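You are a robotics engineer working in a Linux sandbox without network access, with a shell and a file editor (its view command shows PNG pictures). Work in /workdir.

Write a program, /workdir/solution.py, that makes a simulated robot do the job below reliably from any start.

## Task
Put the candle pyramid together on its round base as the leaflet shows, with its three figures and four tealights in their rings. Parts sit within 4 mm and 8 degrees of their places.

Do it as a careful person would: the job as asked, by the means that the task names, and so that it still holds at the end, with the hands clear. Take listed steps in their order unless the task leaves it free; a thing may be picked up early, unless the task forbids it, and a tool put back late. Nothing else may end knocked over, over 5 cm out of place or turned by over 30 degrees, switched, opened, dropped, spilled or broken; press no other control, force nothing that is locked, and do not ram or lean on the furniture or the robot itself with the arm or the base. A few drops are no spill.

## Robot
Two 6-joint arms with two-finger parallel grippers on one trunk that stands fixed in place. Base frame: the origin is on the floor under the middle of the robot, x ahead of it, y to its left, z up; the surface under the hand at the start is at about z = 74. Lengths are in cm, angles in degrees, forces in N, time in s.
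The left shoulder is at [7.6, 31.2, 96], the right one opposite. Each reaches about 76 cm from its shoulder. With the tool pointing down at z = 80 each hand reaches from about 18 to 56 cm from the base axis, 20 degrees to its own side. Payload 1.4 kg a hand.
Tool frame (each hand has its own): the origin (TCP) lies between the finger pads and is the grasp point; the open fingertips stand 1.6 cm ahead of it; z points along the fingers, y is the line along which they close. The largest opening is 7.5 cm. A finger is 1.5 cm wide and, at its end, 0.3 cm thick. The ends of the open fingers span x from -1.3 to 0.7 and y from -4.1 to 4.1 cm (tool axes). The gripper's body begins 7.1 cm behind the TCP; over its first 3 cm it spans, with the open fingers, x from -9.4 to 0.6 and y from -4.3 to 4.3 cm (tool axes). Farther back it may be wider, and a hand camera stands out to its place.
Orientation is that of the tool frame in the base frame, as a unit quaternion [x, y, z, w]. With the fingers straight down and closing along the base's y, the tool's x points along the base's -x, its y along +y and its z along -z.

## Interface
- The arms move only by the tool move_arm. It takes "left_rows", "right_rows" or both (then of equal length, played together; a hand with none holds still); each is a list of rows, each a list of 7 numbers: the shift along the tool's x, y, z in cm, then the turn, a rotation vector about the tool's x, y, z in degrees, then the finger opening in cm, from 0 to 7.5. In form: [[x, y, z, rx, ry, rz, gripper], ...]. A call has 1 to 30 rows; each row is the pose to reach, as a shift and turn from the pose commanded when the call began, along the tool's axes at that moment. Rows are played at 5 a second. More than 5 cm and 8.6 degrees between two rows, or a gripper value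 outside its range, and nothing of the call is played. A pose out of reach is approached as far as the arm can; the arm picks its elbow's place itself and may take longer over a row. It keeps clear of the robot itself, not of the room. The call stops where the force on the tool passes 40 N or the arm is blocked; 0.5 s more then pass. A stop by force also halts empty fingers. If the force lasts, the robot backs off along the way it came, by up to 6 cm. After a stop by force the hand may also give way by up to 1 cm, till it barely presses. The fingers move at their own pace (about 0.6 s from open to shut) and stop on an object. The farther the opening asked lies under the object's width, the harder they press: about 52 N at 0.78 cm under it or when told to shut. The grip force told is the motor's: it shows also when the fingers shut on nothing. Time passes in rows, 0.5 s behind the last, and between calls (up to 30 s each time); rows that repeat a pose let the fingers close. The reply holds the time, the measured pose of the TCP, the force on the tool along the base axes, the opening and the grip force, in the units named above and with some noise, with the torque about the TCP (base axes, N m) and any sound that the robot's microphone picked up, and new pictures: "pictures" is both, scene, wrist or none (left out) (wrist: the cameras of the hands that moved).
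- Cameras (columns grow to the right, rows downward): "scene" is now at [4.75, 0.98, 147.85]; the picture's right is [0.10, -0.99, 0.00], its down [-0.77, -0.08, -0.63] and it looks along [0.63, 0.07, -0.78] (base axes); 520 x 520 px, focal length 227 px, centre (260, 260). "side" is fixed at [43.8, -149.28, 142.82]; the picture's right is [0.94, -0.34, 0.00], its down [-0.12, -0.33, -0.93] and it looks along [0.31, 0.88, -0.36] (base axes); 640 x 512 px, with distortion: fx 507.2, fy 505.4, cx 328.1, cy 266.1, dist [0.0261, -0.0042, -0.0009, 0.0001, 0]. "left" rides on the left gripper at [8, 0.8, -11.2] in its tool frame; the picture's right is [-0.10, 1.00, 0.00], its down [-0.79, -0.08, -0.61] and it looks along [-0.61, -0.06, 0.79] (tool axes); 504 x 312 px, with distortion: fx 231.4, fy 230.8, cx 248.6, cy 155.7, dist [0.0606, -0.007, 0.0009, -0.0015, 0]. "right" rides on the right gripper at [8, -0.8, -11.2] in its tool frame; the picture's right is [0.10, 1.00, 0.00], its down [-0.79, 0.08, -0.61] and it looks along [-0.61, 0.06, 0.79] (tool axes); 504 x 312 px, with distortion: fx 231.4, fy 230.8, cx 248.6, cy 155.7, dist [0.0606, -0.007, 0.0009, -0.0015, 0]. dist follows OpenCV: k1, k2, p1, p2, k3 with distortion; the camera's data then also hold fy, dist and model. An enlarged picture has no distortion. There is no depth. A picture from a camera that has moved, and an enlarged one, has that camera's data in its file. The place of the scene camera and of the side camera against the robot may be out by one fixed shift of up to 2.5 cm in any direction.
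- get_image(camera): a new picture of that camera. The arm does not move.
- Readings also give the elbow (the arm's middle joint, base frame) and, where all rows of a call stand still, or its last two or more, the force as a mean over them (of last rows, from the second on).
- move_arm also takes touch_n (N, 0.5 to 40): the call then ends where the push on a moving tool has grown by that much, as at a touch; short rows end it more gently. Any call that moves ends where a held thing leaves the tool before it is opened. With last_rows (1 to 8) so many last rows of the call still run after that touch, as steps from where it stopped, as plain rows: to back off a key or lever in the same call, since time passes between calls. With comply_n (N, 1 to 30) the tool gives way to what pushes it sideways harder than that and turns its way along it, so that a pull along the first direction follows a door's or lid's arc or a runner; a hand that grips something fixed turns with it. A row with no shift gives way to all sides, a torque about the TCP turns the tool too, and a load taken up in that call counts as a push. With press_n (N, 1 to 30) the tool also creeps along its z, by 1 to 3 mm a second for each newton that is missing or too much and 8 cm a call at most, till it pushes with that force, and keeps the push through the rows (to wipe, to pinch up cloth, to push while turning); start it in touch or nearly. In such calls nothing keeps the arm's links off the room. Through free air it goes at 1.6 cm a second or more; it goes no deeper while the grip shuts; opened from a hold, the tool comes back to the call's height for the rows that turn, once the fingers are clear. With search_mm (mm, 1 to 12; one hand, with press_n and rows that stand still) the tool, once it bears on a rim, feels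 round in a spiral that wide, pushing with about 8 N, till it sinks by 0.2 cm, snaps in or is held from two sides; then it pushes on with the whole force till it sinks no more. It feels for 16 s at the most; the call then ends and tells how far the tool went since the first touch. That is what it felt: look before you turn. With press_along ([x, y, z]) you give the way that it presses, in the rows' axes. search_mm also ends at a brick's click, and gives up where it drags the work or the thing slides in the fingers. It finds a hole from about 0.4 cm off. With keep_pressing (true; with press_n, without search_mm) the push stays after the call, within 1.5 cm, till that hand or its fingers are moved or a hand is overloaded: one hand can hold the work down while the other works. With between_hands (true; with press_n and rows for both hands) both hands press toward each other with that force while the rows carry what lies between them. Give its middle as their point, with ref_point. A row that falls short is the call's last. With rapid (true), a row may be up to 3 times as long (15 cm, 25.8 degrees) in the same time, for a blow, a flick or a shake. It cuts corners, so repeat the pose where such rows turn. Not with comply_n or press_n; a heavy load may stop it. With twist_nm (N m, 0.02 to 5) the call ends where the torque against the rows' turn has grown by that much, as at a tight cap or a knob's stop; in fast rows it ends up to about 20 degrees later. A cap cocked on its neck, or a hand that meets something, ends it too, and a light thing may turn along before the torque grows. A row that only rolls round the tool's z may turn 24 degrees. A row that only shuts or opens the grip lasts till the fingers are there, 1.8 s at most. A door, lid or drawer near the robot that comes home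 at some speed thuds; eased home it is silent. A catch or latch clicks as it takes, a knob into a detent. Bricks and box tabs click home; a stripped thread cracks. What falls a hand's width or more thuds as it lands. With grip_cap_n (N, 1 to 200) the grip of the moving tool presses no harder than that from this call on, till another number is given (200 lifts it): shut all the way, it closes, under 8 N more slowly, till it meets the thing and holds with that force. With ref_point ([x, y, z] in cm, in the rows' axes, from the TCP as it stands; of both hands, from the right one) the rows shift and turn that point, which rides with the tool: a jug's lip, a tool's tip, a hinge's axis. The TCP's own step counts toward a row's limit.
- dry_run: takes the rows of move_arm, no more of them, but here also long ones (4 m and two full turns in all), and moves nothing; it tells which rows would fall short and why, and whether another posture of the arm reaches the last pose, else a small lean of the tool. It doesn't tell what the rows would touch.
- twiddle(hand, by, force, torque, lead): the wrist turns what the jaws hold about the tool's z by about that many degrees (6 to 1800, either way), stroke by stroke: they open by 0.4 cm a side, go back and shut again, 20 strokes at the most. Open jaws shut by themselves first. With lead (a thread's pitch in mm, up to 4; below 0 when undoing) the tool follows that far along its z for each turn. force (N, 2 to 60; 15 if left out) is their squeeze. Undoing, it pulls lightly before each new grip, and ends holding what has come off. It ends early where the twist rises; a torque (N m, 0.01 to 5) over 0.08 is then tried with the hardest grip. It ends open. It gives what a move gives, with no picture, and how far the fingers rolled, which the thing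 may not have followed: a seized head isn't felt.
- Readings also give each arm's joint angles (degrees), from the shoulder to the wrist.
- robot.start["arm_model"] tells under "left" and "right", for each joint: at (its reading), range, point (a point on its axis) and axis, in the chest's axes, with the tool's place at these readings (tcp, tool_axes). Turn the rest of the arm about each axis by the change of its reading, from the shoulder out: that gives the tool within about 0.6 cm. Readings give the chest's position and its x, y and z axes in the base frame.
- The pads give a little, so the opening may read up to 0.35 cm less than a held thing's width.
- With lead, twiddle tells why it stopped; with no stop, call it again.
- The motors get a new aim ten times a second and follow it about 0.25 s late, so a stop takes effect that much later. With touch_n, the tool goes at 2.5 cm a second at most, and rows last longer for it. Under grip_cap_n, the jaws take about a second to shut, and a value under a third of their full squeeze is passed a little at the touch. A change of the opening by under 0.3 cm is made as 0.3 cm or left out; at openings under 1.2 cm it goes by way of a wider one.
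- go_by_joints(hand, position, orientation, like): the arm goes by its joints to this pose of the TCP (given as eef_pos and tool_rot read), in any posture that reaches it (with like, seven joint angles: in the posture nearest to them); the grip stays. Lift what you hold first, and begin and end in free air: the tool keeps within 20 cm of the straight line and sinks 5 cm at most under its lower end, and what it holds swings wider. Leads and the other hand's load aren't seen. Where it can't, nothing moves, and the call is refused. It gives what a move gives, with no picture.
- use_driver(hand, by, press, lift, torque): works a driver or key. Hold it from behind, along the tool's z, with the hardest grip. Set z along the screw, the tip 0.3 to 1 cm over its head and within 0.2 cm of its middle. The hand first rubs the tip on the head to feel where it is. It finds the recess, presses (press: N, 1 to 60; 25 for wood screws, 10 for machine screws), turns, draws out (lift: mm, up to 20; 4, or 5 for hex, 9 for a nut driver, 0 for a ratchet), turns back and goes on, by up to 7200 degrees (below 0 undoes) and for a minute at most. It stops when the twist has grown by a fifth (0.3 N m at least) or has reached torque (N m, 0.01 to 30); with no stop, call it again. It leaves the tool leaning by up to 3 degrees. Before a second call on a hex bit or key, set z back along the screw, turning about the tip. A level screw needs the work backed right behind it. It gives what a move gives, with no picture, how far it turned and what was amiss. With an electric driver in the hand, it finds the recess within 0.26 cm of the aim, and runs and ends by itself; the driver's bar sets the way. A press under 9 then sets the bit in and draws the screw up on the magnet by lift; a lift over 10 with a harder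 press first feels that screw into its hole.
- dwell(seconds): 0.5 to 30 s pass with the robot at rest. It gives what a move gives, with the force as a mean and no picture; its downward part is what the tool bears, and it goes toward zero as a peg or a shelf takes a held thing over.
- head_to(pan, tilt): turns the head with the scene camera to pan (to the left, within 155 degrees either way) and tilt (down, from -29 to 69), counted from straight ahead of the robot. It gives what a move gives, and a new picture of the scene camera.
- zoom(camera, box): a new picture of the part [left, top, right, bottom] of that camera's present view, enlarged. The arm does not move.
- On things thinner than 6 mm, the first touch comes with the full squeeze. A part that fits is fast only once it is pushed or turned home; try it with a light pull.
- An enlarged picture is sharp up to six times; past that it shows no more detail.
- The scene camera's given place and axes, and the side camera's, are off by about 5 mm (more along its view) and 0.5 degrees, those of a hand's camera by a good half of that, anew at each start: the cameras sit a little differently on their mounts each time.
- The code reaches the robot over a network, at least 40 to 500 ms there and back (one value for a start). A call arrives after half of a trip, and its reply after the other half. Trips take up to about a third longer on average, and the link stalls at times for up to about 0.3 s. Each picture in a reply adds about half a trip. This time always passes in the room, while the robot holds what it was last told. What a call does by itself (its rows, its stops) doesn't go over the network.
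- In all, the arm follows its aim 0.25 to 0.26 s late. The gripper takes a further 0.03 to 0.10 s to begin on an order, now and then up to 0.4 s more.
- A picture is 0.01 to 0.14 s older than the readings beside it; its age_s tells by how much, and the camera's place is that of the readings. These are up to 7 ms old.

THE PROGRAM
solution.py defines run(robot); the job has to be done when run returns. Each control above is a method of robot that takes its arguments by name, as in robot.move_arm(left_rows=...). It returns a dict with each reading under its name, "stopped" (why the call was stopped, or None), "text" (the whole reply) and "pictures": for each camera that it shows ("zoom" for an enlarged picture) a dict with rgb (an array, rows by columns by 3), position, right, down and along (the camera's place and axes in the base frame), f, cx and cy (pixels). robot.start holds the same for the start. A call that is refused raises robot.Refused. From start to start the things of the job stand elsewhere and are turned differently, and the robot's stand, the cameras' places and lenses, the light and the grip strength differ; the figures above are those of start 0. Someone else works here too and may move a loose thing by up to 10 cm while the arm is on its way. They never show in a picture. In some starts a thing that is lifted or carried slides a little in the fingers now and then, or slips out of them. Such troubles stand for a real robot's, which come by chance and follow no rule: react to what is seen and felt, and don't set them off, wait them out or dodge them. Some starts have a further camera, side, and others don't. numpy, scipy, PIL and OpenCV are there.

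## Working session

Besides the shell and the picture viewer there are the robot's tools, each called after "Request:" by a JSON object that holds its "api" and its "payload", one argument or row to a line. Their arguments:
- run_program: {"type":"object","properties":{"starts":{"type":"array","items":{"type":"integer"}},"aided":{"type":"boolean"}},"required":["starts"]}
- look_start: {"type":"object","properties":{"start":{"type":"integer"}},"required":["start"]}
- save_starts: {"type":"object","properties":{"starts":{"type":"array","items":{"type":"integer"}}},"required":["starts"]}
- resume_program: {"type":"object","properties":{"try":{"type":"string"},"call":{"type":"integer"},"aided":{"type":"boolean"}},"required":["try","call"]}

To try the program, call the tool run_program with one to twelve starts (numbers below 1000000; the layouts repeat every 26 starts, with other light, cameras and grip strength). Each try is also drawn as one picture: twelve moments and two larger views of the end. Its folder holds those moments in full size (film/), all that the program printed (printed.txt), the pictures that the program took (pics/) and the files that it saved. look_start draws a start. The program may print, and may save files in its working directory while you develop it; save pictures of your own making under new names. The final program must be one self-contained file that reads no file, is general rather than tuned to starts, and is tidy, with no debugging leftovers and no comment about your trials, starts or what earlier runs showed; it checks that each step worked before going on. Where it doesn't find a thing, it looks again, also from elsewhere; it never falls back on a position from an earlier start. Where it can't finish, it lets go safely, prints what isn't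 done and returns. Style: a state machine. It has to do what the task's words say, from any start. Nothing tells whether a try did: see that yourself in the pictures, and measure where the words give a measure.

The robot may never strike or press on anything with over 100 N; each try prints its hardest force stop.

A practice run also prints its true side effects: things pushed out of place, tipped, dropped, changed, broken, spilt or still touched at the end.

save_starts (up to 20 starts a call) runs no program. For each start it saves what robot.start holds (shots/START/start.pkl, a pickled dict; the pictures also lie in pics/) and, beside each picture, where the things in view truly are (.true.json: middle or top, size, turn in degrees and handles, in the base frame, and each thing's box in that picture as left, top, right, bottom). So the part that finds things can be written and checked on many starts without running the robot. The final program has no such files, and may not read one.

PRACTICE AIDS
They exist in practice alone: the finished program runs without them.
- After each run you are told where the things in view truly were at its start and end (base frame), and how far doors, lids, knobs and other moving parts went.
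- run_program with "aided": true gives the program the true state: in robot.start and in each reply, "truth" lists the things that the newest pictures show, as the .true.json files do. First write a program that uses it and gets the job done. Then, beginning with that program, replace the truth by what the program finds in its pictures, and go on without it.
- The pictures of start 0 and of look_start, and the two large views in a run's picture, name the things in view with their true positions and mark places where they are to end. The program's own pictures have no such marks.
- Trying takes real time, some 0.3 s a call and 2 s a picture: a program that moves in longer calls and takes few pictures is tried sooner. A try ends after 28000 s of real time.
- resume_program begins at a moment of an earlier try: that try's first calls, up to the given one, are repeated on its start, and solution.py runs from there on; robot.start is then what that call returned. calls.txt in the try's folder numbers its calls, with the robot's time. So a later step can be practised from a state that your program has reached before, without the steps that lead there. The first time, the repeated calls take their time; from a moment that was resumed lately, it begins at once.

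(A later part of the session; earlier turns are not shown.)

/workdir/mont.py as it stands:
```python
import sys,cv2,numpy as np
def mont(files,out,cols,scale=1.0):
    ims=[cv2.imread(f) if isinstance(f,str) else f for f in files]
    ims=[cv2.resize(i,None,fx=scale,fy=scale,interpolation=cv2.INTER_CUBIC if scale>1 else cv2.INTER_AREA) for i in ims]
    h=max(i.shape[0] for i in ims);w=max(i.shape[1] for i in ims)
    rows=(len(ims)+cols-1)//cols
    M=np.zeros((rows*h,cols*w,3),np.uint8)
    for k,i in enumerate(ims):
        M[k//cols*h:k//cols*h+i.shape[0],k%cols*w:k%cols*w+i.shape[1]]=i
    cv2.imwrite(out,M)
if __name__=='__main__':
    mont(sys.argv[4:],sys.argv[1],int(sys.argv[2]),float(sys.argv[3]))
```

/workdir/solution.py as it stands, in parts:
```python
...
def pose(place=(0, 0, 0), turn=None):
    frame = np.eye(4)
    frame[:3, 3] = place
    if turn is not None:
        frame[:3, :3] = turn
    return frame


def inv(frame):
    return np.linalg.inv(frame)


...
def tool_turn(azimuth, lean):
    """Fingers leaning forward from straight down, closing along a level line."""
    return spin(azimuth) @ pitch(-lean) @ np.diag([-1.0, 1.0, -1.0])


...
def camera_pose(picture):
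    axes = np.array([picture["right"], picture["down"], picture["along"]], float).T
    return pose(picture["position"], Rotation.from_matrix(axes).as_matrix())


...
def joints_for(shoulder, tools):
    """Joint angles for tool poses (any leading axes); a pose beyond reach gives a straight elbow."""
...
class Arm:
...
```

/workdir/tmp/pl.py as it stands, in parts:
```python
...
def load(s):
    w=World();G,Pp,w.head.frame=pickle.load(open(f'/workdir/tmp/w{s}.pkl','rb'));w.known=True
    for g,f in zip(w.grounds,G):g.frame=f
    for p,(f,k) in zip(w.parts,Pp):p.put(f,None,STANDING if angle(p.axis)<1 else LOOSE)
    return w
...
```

View /workdir/runs/023_start44/film.png

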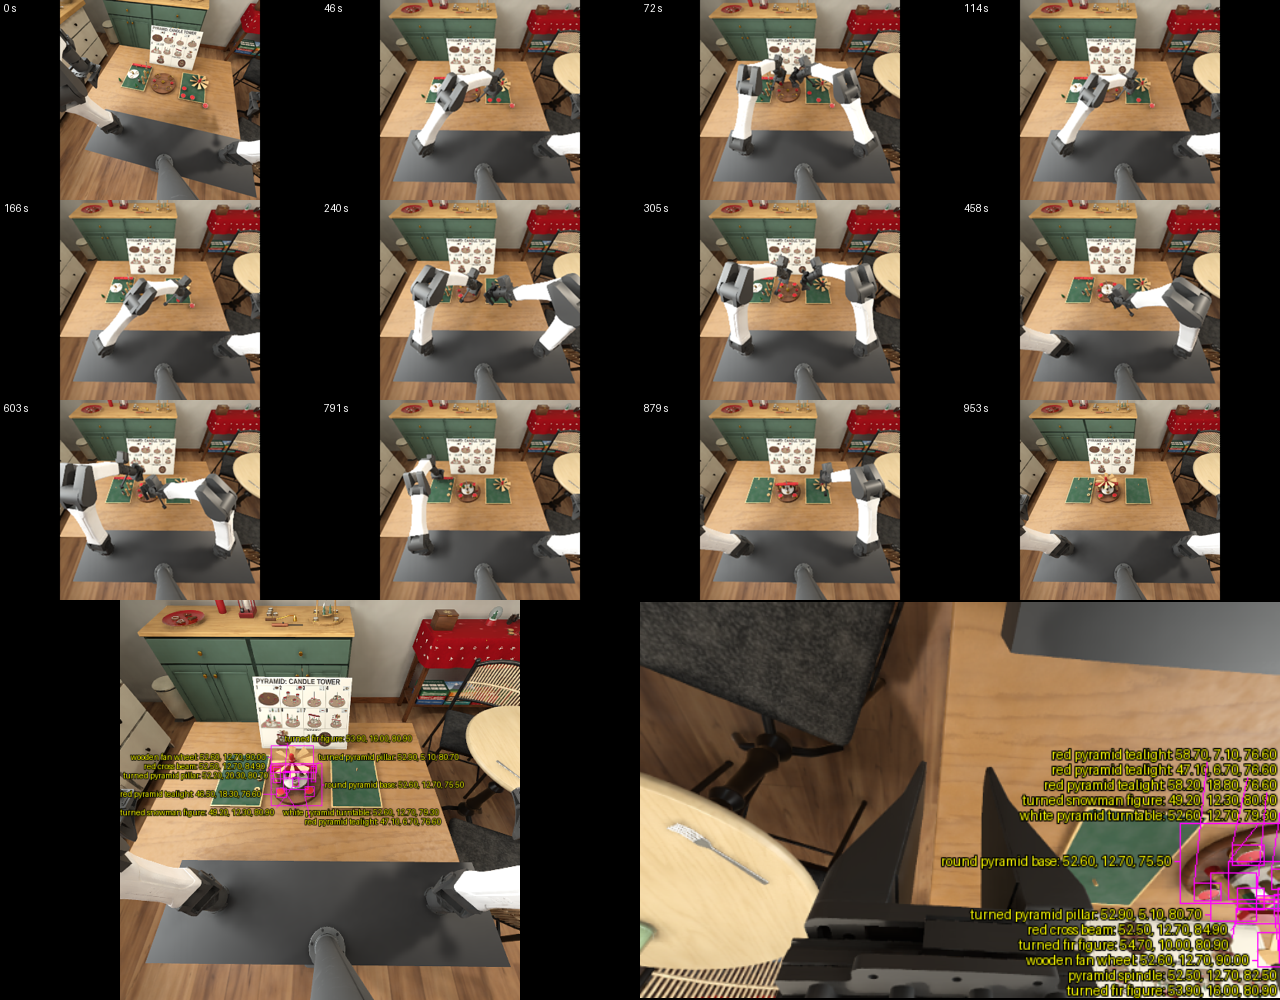

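Request:
{"api": "run_program", "payload": {
  "starts": [53,55,58,60]
}}

```text
start 53: the program ran to its end; ended at 883 s after 517 calls; force stops 0; side effects: none; picture: runs/024_start53/film.png
truly, at the start (base frame, cm): round pyramid base middle [52.8, 7.6, 75.5], turned -89.0 degrees; pyramid spindle middle [60.0, 24.0, 81.7], turned -90.0 degrees; turned pyramid pillar middle [54.0, 24.0, 79.9], turned -90.0 degrees; turned pyramid pillar middle [48.0, 24.0, 79.9], turned -90.0 degrees; red cross beam middle [66.3, 32.0, 76.2], turned -90.0 degrees; white pyramid turntable middle [55.7, 36.5, 76.7], turned -90.0 degrees; turned snowman figure middle [48.0, 34.5, 77.6], turned -75.0 degrees; turned fir figure middle [37.7, 35.1, 76.6], turned 0.0 degrees; turned fir figure middle [48.7, 28.2, 77.6], turned -27.0 degrees; wooden fan wheel middle [64.3, -25.8, 77.6], turned 111.0 degrees; red pyramid tealight middle [58.7, -9.7, 75.8], turned -140.0 degrees; red pyramid tealight middle [43.0, -18.0, 75.8], turned -90.0 degrees; red pyramid tealight middle [46.3, -34.4, 74.8], turned -27.0 degrees; red pyramid tealight middle [50.0, -10.8, 75.8], turned -90.0 degrees; fan wheel board middle [54.5, -18.0, 75.2], turned -90.0 degrees; pillar board middle [54.5, 32.0, 75.2], turned -90.0 degrees
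truly, at the end (base frame, cm): round pyramid base middle [52.9, 7.6, 75.5], turned -89.0 degrees; pyramid spindle middle [52.9, 7.7, 82.5], turned -120.0 degrees; turned pyramid pillar middle [52.7, 15.3, 80.7], turned -104.0 degrees; turned pyramid pillar middle [53.0, 0.1, 80.7], turned -111.0 degrees; red cross beam middle [52.9, 7.7, 84.9], turned -88.0 degrees; white pyramid turntable middle [52.9, 7.7, 79.3], turned -85.0 degrees; turned snowman figure middle [49.4, 7.4, 80.9], turned -77.0 degrees; turned fir figure middle [54.8, 4.9, 80.9], turned 6.0 degrees; turned fir figure middle [54.3, 10.9, 80.9], turned -44.0 degrees; wooden fan wheel middle [52.8, 7.7, 90.0], turned 137.0 degrees; red pyramid tealight middle [47.0, 13.4, 76.6], turned -111.0 degrees; red pyramid tealight middle [47.2, 1.8, 76.6], turned -67.0 degrees; red pyramid tealight middle [58.8, 2.0, 76.6], turned 11.0 degrees; red pyramid tealight middle [58.6, 13.5, 76.6], turned -59.0 degrees
The tealight is in its place.
The tealight is in its place.
The tealight is in its place.
The tealight is in its place.
The spindle is in its place.
The turntable is in its place.
The fir is in its place.
Trouble: the fir is not where it was.
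The fir is in its place.
The snowman is in its place.
The pillar is in its place.
The pillar is in its place.
The cross beam is in its place.
The fan wheel is in its place.

start 55: the program ran to its end; ended at 1032 s after 542 calls; force stops 0; side effects: none; picture: runs/024_start55/film.png
truly, at the start (base frame, cm): round pyramid base middle [51.5, -3.0, 75.5], turned -90.0 degrees; pyramid spindle middle [60.0, 14.0, 81.7], turned -90.0 degrees; turned pyramid pillar middle [54.0, 14.0, 79.9], turned -90.0 degrees; turned pyramid pillar middle [48.0, 14.0, 79.9], turned -90.0 degrees; red cross beam middle [66.3, 22.0, 76.2], turned -90.0 degrees; white pyramid turntable middle [55.7, 26.5, 76.7], turned -90.0 degrees; turned snowman figure middle [45.7, 20.6, 77.6], turned 21.0 degrees; turned fir figure middle [44.1, 33.7, 76.6], turned -110.0 degrees; turned fir figure middle [52.9, 18.5, 77.6], turned 39.0 degrees; wooden fan wheel middle [62.3, -28.8, 77.6], turned 93.0 degrees; red pyramid tealight middle [43.0, -20.8, 75.8], turned -90.0 degrees; red pyramid tealight middle [47.2, -30.1, 75.8], turned 1.0 degrees; red pyramid tealight middle [43.3, -41.2, 74.8], turned -180.0 degrees; red pyramid tealight middle [50.0, -20.8, 75.8], turned -90.0 degrees; fan wheel board middle [54.5, -28.0, 75.2], turned -90.0 degrees; pillar board middle [54.5, 22.0, 75.2], turned -90.0 degrees
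truly, at the end (base frame, cm): round pyramid base middle [51.5, -3.0, 75.5], turned -90.0 degrees; pyramid spindle middle [51.5, -3.0, 82.5], turned -120.0 degrees; turned pyramid pillar middle [51.5, 4.6, 80.7], turned -98.0 degrees; turned pyramid pillar middle [51.5, -10.6, 80.7], turned -112.0 degrees; red cross beam middle [51.6, -2.9, 84.9], turned -90.0 degrees; white pyramid turntable middle [51.6, -3.0, 79.3], turned -95.0 degrees; turned snowman figure middle [48.1, -2.7, 80.9], turned 31.0 degrees; turned fir figure middle [53.6, -0.1, 80.9], turned -85.0 degrees; turned fir figure middle [53.0, -6.1, 80.9], turned 71.0 degrees; wooden fan wheel middle [51.5, -3.1, 90.0], turned 134.0 degrees; red pyramid tealight middle [57.3, 2.8, 76.6], turned -74.0 degrees; red pyramid tealight middle [45.7, 2.8, 76.6], turned 39.0 degrees; red pyramid tealight middle [45.8, -8.8, 76.6], turned -82.0 degrees; red pyramid tealight middle [57.4, -8.8, 76.6], turned -82.0 degrees
The tealight is in its place.
The tealight is in its place.
The tealight is in its place.
The tealight is in its place.
The spindle is in its place.
The turntable is in its place.
The fir is in its place.
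The fir is in its place.
The snowman is in its place.
Trouble: the pillar or its seat does not show where it should.
The pillar is in its place.
The pillar is in its place.
The cross beam is in its place.
The fan wheel is in its place.

start 58: the program ran to its end; ended at 826 s after 452 calls; force stops 0; side effects: none; picture: runs/024_start58/film.png
truly, at the start (base frame, cm): round pyramid base middle [53.1, 3.2, 75.5], turned -91.0 degrees; pyramid spindle middle [59.8, 19.1, 81.7], turned -92.0 degrees; turned pyramid pillar middle [53.8, 19.3, 79.9], turned -92.0 degrees; turned pyramid pillar middle [47.8, 19.5, 79.9], turned -92.0 degrees; red cross beam middle [66.4, 26.9, 76.2], turned -92.0 degrees; white pyramid turntable middle [55.9, 31.8, 76.7], turned -92.0 degrees; turned snowman figure middle [43.5, 30.2, 77.6], turned -92.0 degrees; turned fir figure middle [39.0, 31.4, 76.6], turned 10.0 degrees; turned fir figure middle [47.3, 25.2, 77.6], turned -37.0 degrees; wooden fan wheel middle [59.7, -24.5, 77.6], turned -90.0 degrees; red pyramid tealight middle [43.0, -15.8, 75.8], turned -90.0 degrees; red pyramid tealight middle [43.0, -23.0, 75.8], turned -90.0 degrees; red pyramid tealight middle [44.3, -35.3, 75.3], turned -151.0 degrees; red pyramid tealight middle [50.0, -15.8, 75.8], turned -90.0 degrees; pillar board middle [54.6, 27.3, 75.2], turned -92.0 degrees; fan wheel board middle [54.5, -23.0, 75.2], turned -90.0 degrees
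truly, at the end (base frame, cm): round pyramid base middle [53.1, 3.3, 75.5], turned -91.0 degrees; pyramid spindle middle [53.1, 3.3, 82.5], turned -105.0 degrees; turned pyramid pillar middle [53.8, 19.3, 79.9], turned -92.0 degrees; turned pyramid pillar middle [47.8, 19.5, 79.9], turned -92.0 degrees; red cross beam middle [66.3, 26.9, 76.2], turned -92.0 degrees; white pyramid turntable middle [53.1, 3.4, 79.3], turned -68.0 degrees; turned snowman figure middle [43.4, 30.2, 77.6], turned -92.0 degrees; turned fir figure middle [55.8, 1.2, 80.9], turned 8.0 degrees; turned fir figure middle [51.1, -3.7, 77.9], turned -97.0 degrees; wooden fan wheel middle [59.7, -24.5, 77.6], turned -90.0 degrees; red pyramid tealight middle [59.1, 8.9, 76.6], turned -62.0 degrees; red pyramid tealight middle [58.9, -2.6, 76.6], turned -68.0 degrees; red pyramid tealight middle [47.2, -2.4, 76.6], turned -57.0 degrees; red pyramid tealight middle [47.4, 9.2, 76.6], turned -69.0 degrees; pillar board middle [54.5, 27.3, 75.2], turned -92.0 degrees
The tealight is in its place.
The tealight is in its place.
The tealight is in its place.
The tealight is in its place.
The spindle is in its place.
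The turntable is in its place.
Trouble: the fir or its seat does not show where it should.
Trouble: the fir or its seat does not show where it should.
The fir is in its place.
Trouble: the left arm was stopped: out of reach.
Trouble: the left arm was stopped: out of reach.
Trouble: the left arm was stopped: out of reach.
Trouble: the left arm was stopped: out of reach.
Trouble: the left arm was stopped: out of reach.
Trouble: the left arm was stopped: out of reach.
Trouble: the left arm was stopped: out of reach.
Trouble: the left arm was stopped: out of reach.
Trouble: the left arm was stopped: out of reach.
Trouble: the left arm was stopped: out of reach.
Trouble: the left arm was stopped: out of reach.
Trouble: the left arm was stopped: out of reach.
Trouble: the left arm was stopped: out of reach.
Trouble: the left arm was stopped: out of reach.
Not done: a fir is not in its place.
Not done: a snowman is not in its place.
Not done: a pillar is not in its place.
Not done: a pillar is not in its place.
Not done: a cross beam is not in its place.
Not done: a fan wheel is not in its place.

start 60: the program ran to its end; ended at 617 s after 377 calls; force stops 0; side effects: cp figure is still touched; picture: runs/024_start60/film.png
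truly, at the start (base frame, cm): round pyramid base middle [52.4, 2.6, 75.5], turned -90.0 degrees; pyramid spindle middle [59.9, 17.8, 81.7], turned -91.0 degrees; turned pyramid pillar middle [53.9, 17.9, 79.9], turned -91.0 degrees; turned pyramid pillar middle [47.9, 18.0, 79.9], turned -91.0 degrees; red cross beam middle [66.3, 25.7, 76.2], turned -91.0 degrees; white pyramid turntable middle [55.8, 30.3, 76.7], turned -91.0 degrees; turned snowman figure middle [47.2, 33.0, 77.6], turned -164.0 degrees; turned fir figure middle [35.4, 38.8, 76.6], turned 150.0 degrees; turned fir figure middle [50.6, 22.0, 77.6], turned -30.0 degrees; wooden fan wheel middle [59.7, -24.5, 77.6], turned -90.0 degrees; red pyramid tealight middle [43.0, -15.8, 75.8], turned -90.0 degrees; red pyramid tealight middle [43.0, -23.0, 75.8], turned -90.0 degrees; red pyramid tealight middle [39.4, -32.0, 75.6], turned -82.0 degrees; red pyramid tealight middle [50.0, -15.8, 75.8], turned -90.0 degrees; fan wheel board middle [54.5, -23.0, 75.2], turned -90.0 degrees; pillar board middle [54.5, 25.9, 75.2], turned -91.0 degrees
truly, at the end (base frame, cm): round pyramid base middle [52.4, 2.6, 75.5], turned -90.0 degrees; pyramid spindle middle [52.5, 2.6, 82.5], turned -124.0 degrees; turned pyramid pillar middle [53.9, 17.9, 79.9], turned -91.0 degrees; turned pyramid pillar middle [47.9, 18.0, 79.9], turned -91.0 degrees; red cross beam middle [66.3, 25.7, 76.2], turned -91.0 degrees; white pyramid turntable middle [52.4, 2.6, 79.3], turned -88.0 degrees; turned snowman figure middle [47.2, 33.0, 77.6], turned -164.0 degrees; turned fir figure middle [54.3, -0.4, 80.9], turned 168.0 degrees; turned fir figure middle [20.2, 52.2, 101.5], turned 45.0 degrees; wooden fan wheel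 middle [59.7, -24.5, 77.6], turned -90.0 degrees; red pyramid tealight middle [58.2, 8.4, 76.6], turned -60.0 degrees; red pyramid tealight middle [58.3, -3.1, 76.6], turned -74.0 degrees; red pyramid tealight middle [46.6, -3.2, 76.6], turned -49.0 degrees; red pyramid tealight middle [46.7, 8.4, 76.6], turned -67.0 degrees
The tealight is in its place.
The tealight is in its place.
The tealight is in its place.
The tealight is in its place.
The spindle is in its place.
The turntable is in its place.
The fir is in its place.
Trouble: the fir or its seat does not show where it should.
Trouble: the left arm was stopped: out of reach.
Trouble: the left arm was stopped: out of reach.
Trouble: the left arm was stopped: out of reach.
Trouble: the left arm was stopped: out of reach.
Trouble: the left arm was stopped: out of reach.
Trouble: the left arm was stopped: out of reach.
Trouble: the left arm was stopped: out of reach.
Trouble: the left arm was stopped: out of reach.
Trouble: the left arm was stopped: out of reach.
Trouble: the left arm was stopped: out of reach.
Trouble: the left arm was stopped: out of reach.
Trouble: the left arm was stopped: out of reach.
Trouble: the left arm was stopped: out of reach.
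Trouble: the left arm was stopped: out of reach.
Trouble: the left arm was stopped: out of reach.
Not done: a fir is not in its place.
Not done: a snowman is not in its place.
Not done: a pillar is not in its place.
Not done: a pillar is not in its place.
Not done: a cross beam is not in its place.
Not done: a fan wheel is not in its place.
```

View /workdir/runs/024_start60/film.png

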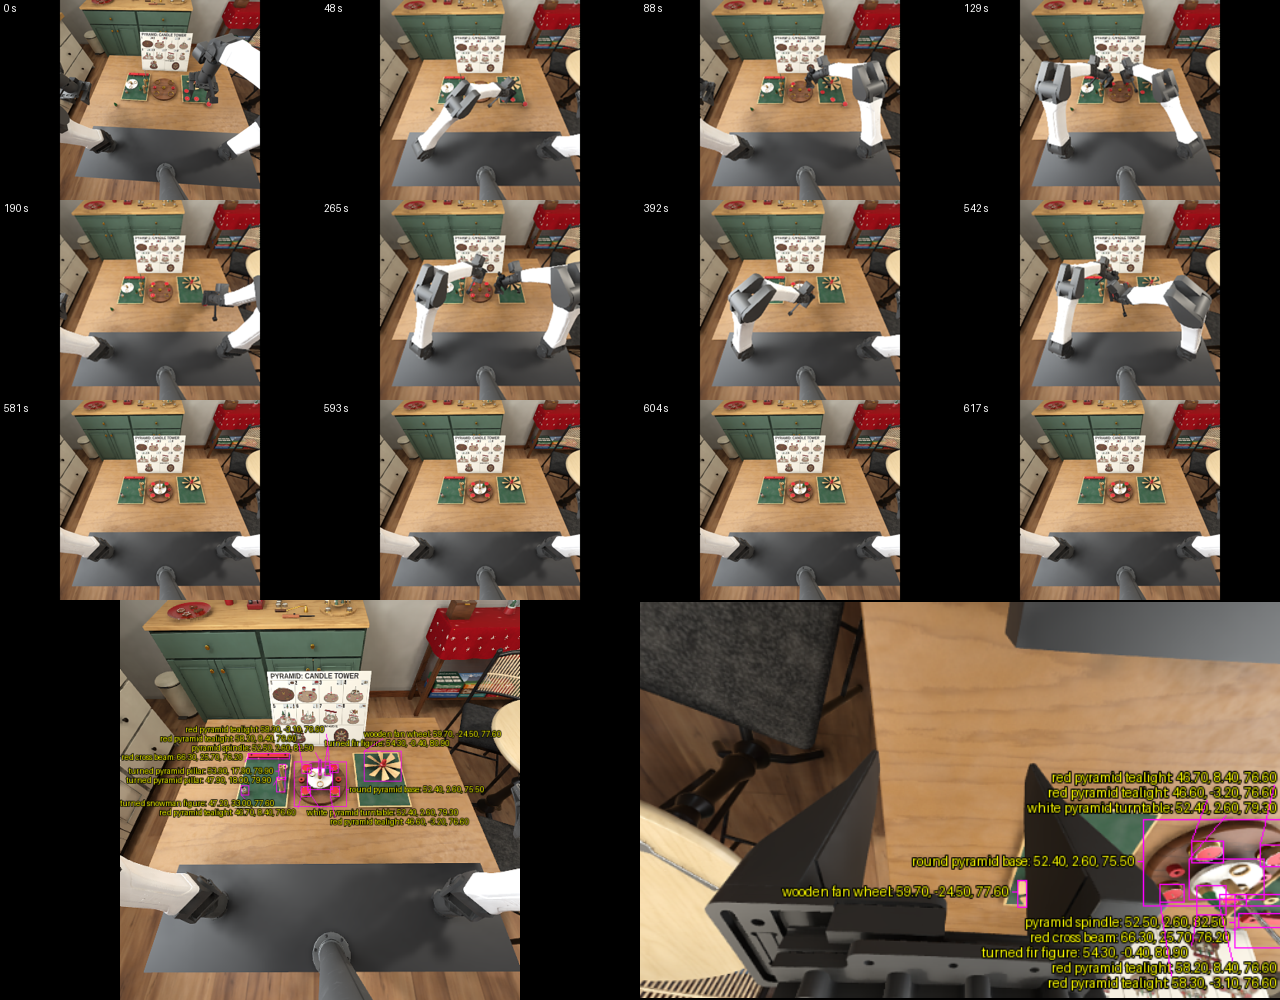

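View /workdir/runs/024_start58/film.png

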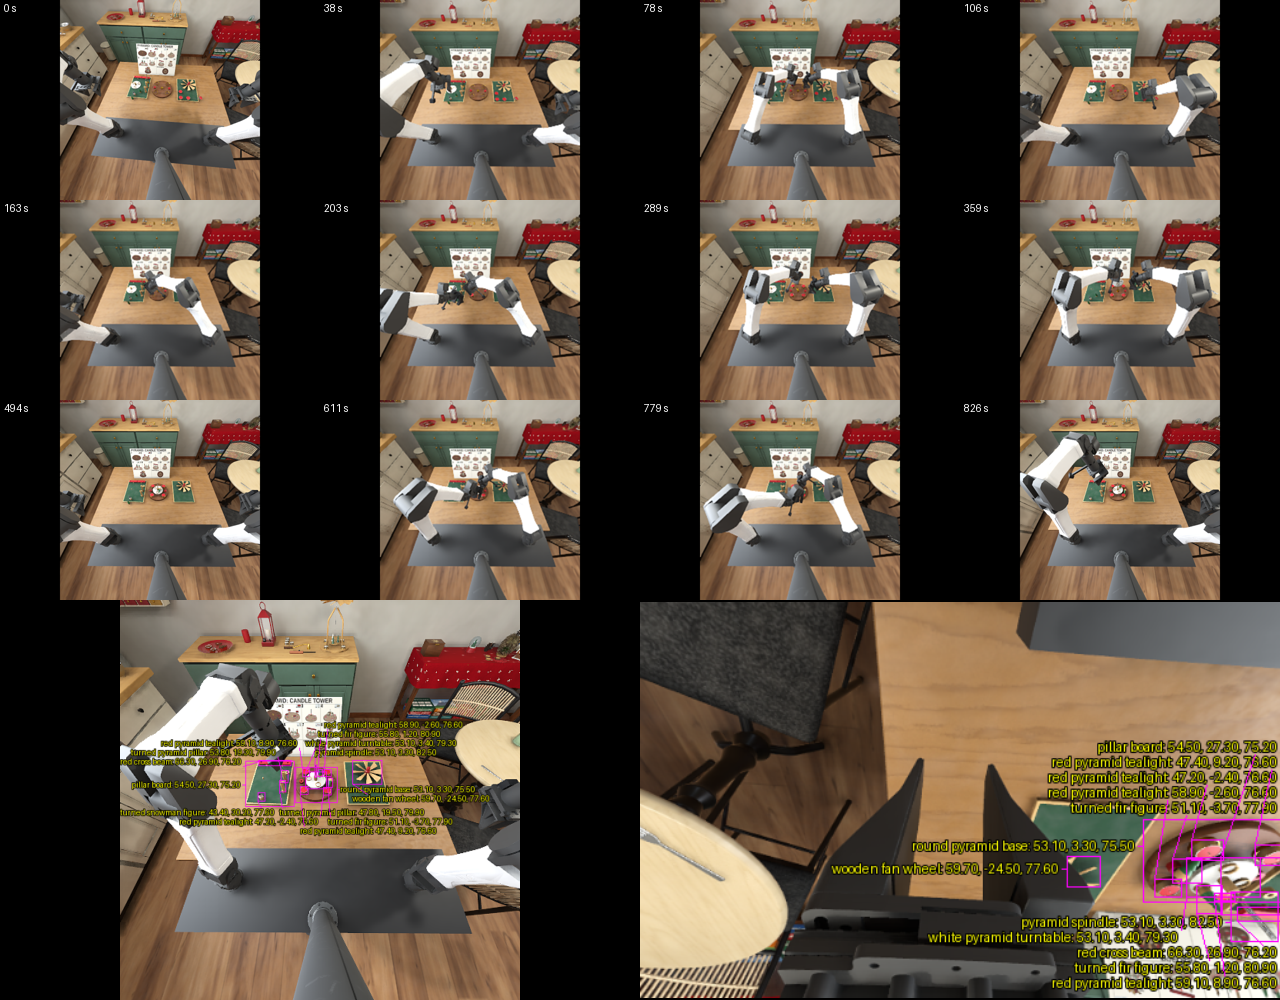

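```bash
cd /workdir; cat src/g_kin.py; for s in 60 58; do python - runs/024_start$s <<'E'
import sys,glob,json
import numpy as np
r=sys.argv[1]
fs=sorted(glob.glob(r+'/pics/*.json'))
last=None;o=[]
for f in fs:
    j=json.load(open(f))
    if 'position' not in j: continue
    n=f.split('/')[-1][:-5]
    if j['position'][2]>140:
        if 'scene' in n:o.append(n)
        continue
    if 'zoom' in n: o.append(n[:3]+'z');continue
    R=np.array([j['right'],j['down'],j['along']]).T@np.array([[-0.10,1,0],[-.79,-.08,-.61],[-.61,-.06,.79]])
    o.append('\n%s %s z%s x%s'%(n,(np.array(j['position'])-R@[8,.8,-11.2]).round(1),R[:,2].round(2),R[:,0].round(2)))
print(r,' '.join(o)[-1500:])
E
tail -85 runs/024_start$s/calls.txt | awk '{printf "%s:%s:%s ",$1,$2,substr($4,1,4)}'; echo; done
```

```text
# ---------------------------------------------------------------- an arm's joints

SHOULDER_OUT, UPPER_ARM, FOREARM, ELBOW_SET, WRIST_LINK = 2.0, 26.4, 25.22, np.radians(13.76), 7.39
WRIST_IN_TOOL = np.array([-4.41, 0.0, -16.64])
JOINT_LOW = np.radians([-140, -88, 14, -88, -88, -118])
JOINT_HIGH = np.radians([140, 118, 175, 88, 88, 118])


def joints_for(shoulder, tools):
    """Joint angles for tool poses (any leading axes); a pose beyond reach gives a straight elbow."""
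    x, z = tools[..., :3, 0], tools[..., :3, 2]
    wrist = tools[..., :3, 3] + tools[..., :3, :3] @ WRIST_IN_TOOL - shoulder
    swivel = np.arctan2(wrist[..., 1], wrist[..., 0])
    cos, sin = np.cos(swivel), np.sin(swivel)
    dip = np.arctan2(-z[..., 2], z[..., 0] * cos + z[..., 1] * sin)
    out = np.hypot(wrist[..., 0], wrist[..., 1]) - SHOULDER_OUT - WRIST_LINK * np.cos(dip)
    rise = wrist[..., 2] + WRIST_LINK * np.sin(dip)
    bend = np.arccos(np.clip((out ** 2 + rise ** 2 - UPPER_ARM ** 2 - FOREARM ** 2) / (2 * UPPER_ARM * FOREARM), -1, 1))
    lift = np.arctan2(out, rise) - np.arctan2(FOREARM * np.sin(bend), UPPER_ARM + FOREARM * np.cos(bend))
    under = -np.stack([cos * np.sin(dip), sin * np.sin(dip), np.cos(dip)], -1)
    roll = np.arctan2(np.sum(x * np.cross(z, under), -1), np.sum(x * under, -1))
    return np.stack([swivel, lift, bend + ELBOW_SET, dip + np.pi / 2 - lift - bend - ELBOW_SET,
                     np.arcsin(np.clip(z[..., 1] * cos - z[..., 0] * sin, -1, 1)), roll], -1)


def joint_room(joints):
    """Degrees left to the nearest joint limit; a nearly straight elbow counts as a limit."""
    room = np.degrees(np.minimum(joints - JOINT_LOW, JOINT_HIGH - joints))
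    room[..., 2] = (room[..., 2] - 12) / 2
    return room.min(-1)


def within_reach(shoulder, tools):
    """Poses drawn toward the shoulder as far as it takes to keep the elbow from going straight."""
    inward, pulls = unit((shoulder - apply(tools, WRIST_IN_TOOL)) * (1, 1, 0)), np.arange(0, 6, 0.05)
    tried = shifted(np.repeat(tools[None], len(pulls), 0), pulls[:, None, None] * inward)
    bent = joints_for(shoulder, tried)[..., 2] > np.radians(24)
    bent[-1] = True
    return tried[np.argmax(bent, 0), np.arange(len(tools))]


def chain(shoulder, joints):
    """Each joint's place and axis, and the tool's pose."""
    frame, places, axes = pose(shoulder), [], []
    for before, axis, turn in (((0, 0, 0), 2, joints[0]), ((SHOULDER_OUT, 0, 0), 1, joints[1] - np.pi / 2),
                               ((UPPER_ARM, 0, 0), 1, joints[2] - ELBOW_SET), ((FOREARM, 0, 0), 1, joints[3] + ELBOW_SET),
                               ((WRIST_LINK, 0, 0), 2, joints[4]), ((0, 0, 0), 0, joints[5])):
        frame = frame @ pose(before, rot(np.eye(3)[axis] * turn))
        places.append(frame[:3, 3])
        axes.append(frame[:3, axis])
    return np.array(places), np.array(axes), frame @ pose(turn=pitch(90)) @ pose(-WRIST_IN_TOOL)
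runs/024_start60 -0.87  0.11 -0.49] 
173_left [52.5  3.6 87.2] z[ 0.41 -0.23 -0.88] x[-0.78  0.41 -0.47] 
176_right [47.5 -9.7 85.6] z[ 0.25  0.71 -0.65] x[ 0.08 -0.69 -0.72] 182z 183z 186z 187z 189z 190z 193z 194z 
198_left [55.5 30.  81.3] z[ 0.63 -0.1  -0.77] x[-0.77  0.07 -0.64] 
201_left [55.9 30.3 77.6] z[ 0.63 -0.09 -0.77] x[-0.77  0.08 -0.64] 
207_left [52.1  3.9 93.1] z[ 0.63 -0.05 -0.77] x[-0.77  0.1  -0.64] 
210_right [ 50.2 -10.5  91.4] z[ 0.1   0.74 -0.66] x[ 0.21 -0.67 -0.72] 218z 219z 224z 225z 234z 235z 238z 239z 
243_left [35.5 37.7 81.6] z[ 0.43 -0.16 -0.89] x[-0.88  0.18 -0.45] 
247_left [35.5 38.3 76.6] z[ 0.43 -0.15 -0.89] x[-0.88  0.19 -0.45] 
254_left [37.4 -0.5 78.8] z[ 0.31 -0.31 -0.9 ] x[-0.65  0.62 -0.44] 
261_right [36.4 -2.  83.9] z[ 0.57  0.45 -0.68] x[-0.36 -0.62 -0.7 ] 
264_right [36.8 -1.6 78. ] z[ 0.57  0.45 -0.68] x[-0.37 -0.61 -0.71] 
269_right [54.  -0.2 92.4] z[ 0.1   0.71 -0.69] x[ 0.19 -0.7  -0.69] 
273_left [41.1  3.  84.6] z[ 0.69 -0.12 -0.71] x[-0.7   0.16 -0.7 ] 284z 285z 293z 294z 296z 297z 300z 301z 
305_left [50.4 22.2 87.1] z[ 0.2  -0.63 -0.75] x[-0.36  0.66 -0.66] 
308_left [50.5 22.5 77.5] z[ 0.19 -0.64 -0.74] x[-0.36  0.66 -0.66] 
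314_left [54.4  6.5 83.8] z[ 0.01 -0.68 -0.73] x[-0.15  0.73 -0.67] 
318_right [40.3  4.4 86.1] z[ 0.73  0.19 -0.66] x[-0.57 -0.38 -0.74] 324z 325z 332z 333z 340z 341z 343z 344z 348_scene 353_scene 358_scene 363_scene 368_scene 373_scene 378_scene 383_scene 388_scene 393_scene 398_scene 403_scene 408_scene 413_scene
293:534.3:zoom 294:536.4:move 295:538.1:move 296:539.9:move 297:541.7:move 298:543.5:move 299:543.6:zoom 300:543.7:zoom 301:545.5:move 302:545.5:zoom 303:545.7:zoom 304:553.0:move 305:560.1:move 306:560.9:move 307:562.0:head 308:562.1:zoom 309:562.2:zoom 310:562.3:zoom 311:564.9:move 312:566.0:head 313:566.1:zoom 314:566.2:zoom 315:566.4:zoom 316:568.8:move 317:569.9:head 318:570.0:zoom 319:570.1:zoom 320:570.2:zoom 321:572.6:move 322:573.8:head 323:573.9:zoom 324:574.0:zoom 325:574.1:zoom 326:576.7:move 327:577.8:head 328:577.9:zoom 329:578.0:zoom 330:578.2:zoom 331:580.4:move 332:581.5:head 333:581.6:zoom 334:581.7:zoom 335:581.9:zoom 336:584.2:move 337:585.3:head 338:585.4:zoom 339:585.5:zoom 340:585.6:zoom 341:588.0:move 342:589.1:head 343:589.2:zoom 344:589.3:zoom 345:589.4:zoom 346:591.7:move 347:592.7:head 348:592.9:zoom 349:593.0:zoom 350:593.1:zoom 351:595.5:move 352:596.6:head 353:596.7:zoom 354:596.8:zoom 355:597.0:zoom 356:599.5:move 357:600.5:head 358:600.6:zoom 359:600.8:zoom 360:600.9:zoom 361:603.3:move 362:604.4:head 363:604.5:zoom 364:604.6:zoom 365:604.7:zoom 366:607.5:move 367:608.6:head 368:608.7:zoom 369:608.8:zoom 370:608.9:zoom 371:611.8:move 372:612.9:head 373:613.0:zoom 374:613.2:zoom 375:613.3:zoom 376:615.4:move 377:616.6:move 
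runs/024_start58 .66] 
216_left [56.1 31.8 78.2] z[ 0.64 -0.17 -0.74] x[-0.7   0.26 -0.67] 
224_left [52.7  3.9 93.9] z[ 0.65 -0.15 -0.75] x[-0.7   0.28 -0.66] 
227_right [47.7 -8.6 92.1] z[ 0.3   0.7  -0.65] x[-0.06 -0.67 -0.74] 233z 234z 237z 238z 245z 246z 249z 250z 
254_right [45.5 26.1 89.9] z[ 0.8   0.33 -0.5 ] x[-0.43 -0.27 -0.87] 
258_right [45.4 26.5 80.3] z[ 0.8   0.33 -0.5 ] x[-0.44 -0.26 -0.87] 
267_right [53.7  0.4 93.6] z[ 0.28  0.79 -0.54] x[-0.01 -0.56 -0.83] 
270_left [43.5  5.1 85.1] z[ 0.67 -0.25 -0.7 ] x[-0.62  0.34 -0.72] 278z 279z 288z 289z 298z 299z 302z 303z 306z 307z 311_scene 
316_left [39.1 31.4 82.3] z[ 0.48 -0.03 -0.87] x[-0.86  0.16 -0.48] 
320_left [39.1 31.3 76.6] z[ 0.48 -0.03 -0.88] x[-0.87  0.17 -0.48] 
326_left [36.7  1.8 77.9] z[ 0.36 -0.32 -0.87] x[-0.57  0.67 -0.48] 
332_right [35.4  1.6 84.4] z[ 0.49  0.57 -0.66] x[-0.31 -0.59 -0.75] 
336_right [35.5  1.8 78.6] z[ 0.48  0.57 -0.66] x[-0.32 -0.59 -0.74] 
341_right [53.6  0.6 94.6] z[ 0.18  0.71 -0.68] x[ 0.05 -0.7  -0.71] 
344_left [42.9  5.  85. ] z[ 0.67 -0.26 -0.69] x[-0.61  0.34 -0.72] 358z 359z 373z 374z 378_scene 
383_right [53.8  2.6 86.3] z[ 0.04  0.7  -0.71] x[ 0.13 -0.71 -0.69] 
386_left [37.8  4.7 87.1] z[ 0.71 -0.11 -0.69] x[-0.66  0.22 -0.72] 400z 401z 413z 414z 419z 420z 423z 424z 428z 429z 435z 436z 450z 451z 463z 464z 469z 470z 474z 475z 478z 479z 
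482_left [ 34.   33.3 102.2] z[ 0.15  0.04 -0.99] x[-0.99  0.06 -0.14] 
484_left [ 42.3  17.6 102.4] z[ 0.09 -0.11 -0.99] x[-0.52  0.84 -0.14]
368:695.3:move 369:697.1:move 370:697.2:zoom 371:697.4:zoom 372:699.6:move 373:701.4:move 374:703.3:move 375:703.4:zoom 376:703.6:zoom 377:705.8:move 378:707.7:move 379:707.8:zoom 380:708.0:zoom 381:709.9:move 382:714.1:move 383:715.2:move 384:715.3:zoom 385:715.5:zoom 386:717.7:move 387:719.5:move 388:721.4:move 389:723.2:move 390:725.0:move 391:725.2:zoom 392:725.4:zoom 393:727.6:move 394:729.4:move 395:731.2:move 396:733.1:move 397:734.9:move 398:736.7:move 399:738.6:move 400:740.4:move 401:742.2:move 402:744.1:move 403:745.9:move 404:747.7:move 405:747.9:zoom 406:748.1:zoom 407:750.4:move 408:752.2:move 409:754.1:move 410:755.9:move 411:757.8:move 412:759.6:move 413:761.4:move 414:763.3:move 415:765.1:move 416:766.9:move 417:768.8:move 418:768.9:zoom 419:769.1:zoom 420:771.6:move 421:773.4:move 422:775.3:move 423:777.1:move 424:777.2:zoom 425:777.4:zoom 426:779.4:move 427:783.7:move 428:783.8:zoom 429:784.0:zoom 430:785.5:move 431:788.6:move 432:788.8:zoom 433:788.9:zoom 434:796.1:move 435:800.6:move 436:800.8:get_ 437:806.7:move 438:806.8:get_ 439:810.8:move 440:811.9:move 441:813.1:move 442:814.2:move 443:815.3:move 444:816.5:move 445:817.6:move 446:818.7:move 447:819.9:move 448:821.0:move 449:822.3:move 450:823.4:move 451:824.5:move 452:825.6:move 
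```

```bash
cd /workdir && cat > tmp/jl.py <<'E'
exec(open('/workdir/solution.py').read())
import pickle,json
np.set_printoptions(precision=1,suppress=True,linewidth=200)
st=pickle.load(open('/workdir/shots/3/start.pkl','rb'))
print([j['range'] for j in st['arm_model']['left']['joints']] if 'joints' in st['arm_model']['left'] else st['arm_model']['left'])
a=Arm('left',st);print(np.degrees(joints_for(a.shoulder,a.read)),a.angles)
for z in (96,98,100,101,102,103):print(z,np.degrees(joints_for(a.shoulder,pose((20,52,z),tool_turn(0,0)))),np.degrees(joints_for(a.shoulder,pose((20,52,z),tool_turn(0,12)))))
for n in (482,484):
    j=json.load(open(f'/workdir/runs/024_start58/pics/{n}_left.json'))
    T=camera_pose(j)@inv(inv(a.read)@camera_pose(st['pictures']['left']));print(n,T[:3,3],np.degrees(joints_for(a.shoulder,T)))
for x,out,az in ((36, 30, 0), (44, 14, -55), (26, 8, -30), (34, 38, 25)):
    print([np.degrees(joints_for(a.shoulder,pose((x,3+out,z),tool_turn(az,l))))[3].round() for z,l in((102,12),(99,20),(98,25))])
E
OMP_NUM_THREADS=1 python tmp/jl.py; P=runs/024_start58/pics; Q=runs/024_start60/pics; python mont.py tmp/a.png 4 0.9 $P/288_zoom.png $P/289_zoom.png $P/298_zoom.png $P/299_zoom.png $P/302_zoom.png $P/303_zoom.png $P/306_zoom.png $P/307_zoom.png $P/358_zoom.png $P/359_zoom.png $P/373_zoom.png $P/374_zoom.png $Q/340_zoom.png $Q/341_zoom.png $Q/343_zoom.png $Q/344_zoom.png
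```

```text
{'at': [-26.32, 5.35, 0.0, 104.06, 70.35, 91.03, -26.14], 'range': [[-148.0, 173.0], [-88.0, 118.0], [0.0, 0.0], [2.0, 175.0], [-88.0, 88.0], [2.0, 178.0], [-118.0, 118.0]], 'point': [[6.0, 30.0, -4.09], [7.79, 30.88, 0.0], [7.79, 30.88, 0.0], [10.0, 31.98, 26.28], [32.5, 43.11, 23.8], [36.07, 44.87, 16.42], [32.51, 43.19, 12.87]], 'axis': [[0.0, 0.0, -1.0], [-0.4434, 0.8963, 0.0], [0.0, 0.0, 0.0], [-0.4434, 0.8963, 0.0], [-0.4434, 0.8963, 0.0], [0.8963, 0.4434, 0.0042], [0.0042, -0.018, 0.9998]], 'slides': [False, False, False, False, False, False, False], 'tcp': [28.06, 43.41, -0.21], 'tool_axes': [[-1.0, -0.0032, 0.0041], [-0.0031, 0.9998, 0.018], [-0.0042, 0.018, -0.9998]]}
[ 26.3   5.4 104.   70.3   1.   26.1] [-26.3, 5.4, 0.0, 104.1, 70.3, 91.0, -26.1]
96 [ 50.1   3.4 105.6  70.9   0.   50.1] [ 56.   -3.2 111.1  65.3  -9.9  55.4]
98 [ 50.1   3.2 101.3  75.5   0.   50.1] [ 56.   -3.3 106.7  69.8  -9.9  55.4]
100 [50.1  3.3 96.7 80.   0.  50.1] [ 56.   -3.1 102.   74.4  -9.9  55.4]
101 [50.1  3.5 94.2 82.3  0.  50.1] [56.  -2.9 99.5 76.6 -9.9 55.4]
102 [50.1  3.8 91.6 84.6  0.  50.1] [56.  -2.6 96.9 78.9 -9.9 55.4]
103 [50.1  4.2 88.9 87.   0.  50.1] [56.  -2.2 94.2 81.2 -9.9 55.4]
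482 [ 34.   33.3 102.2] [ 4.6  4.5 89.6 77.3  1.6  7.9]
484 [ 42.4  17.6 102.4] [-21.2  29.3  56.4  87.2  -3.7  36.7]
[np.float64(74.0), np.float64(58.0), np.float64(50.0)]
[np.float64(85.0), np.float64(66.0), np.float64(58.0)]
[np.float64(74.0), np.float64(59.0), np.float64(52.0)]
[np.float64(74.0), np.float64(58.0), np.float64(50.0)]
```

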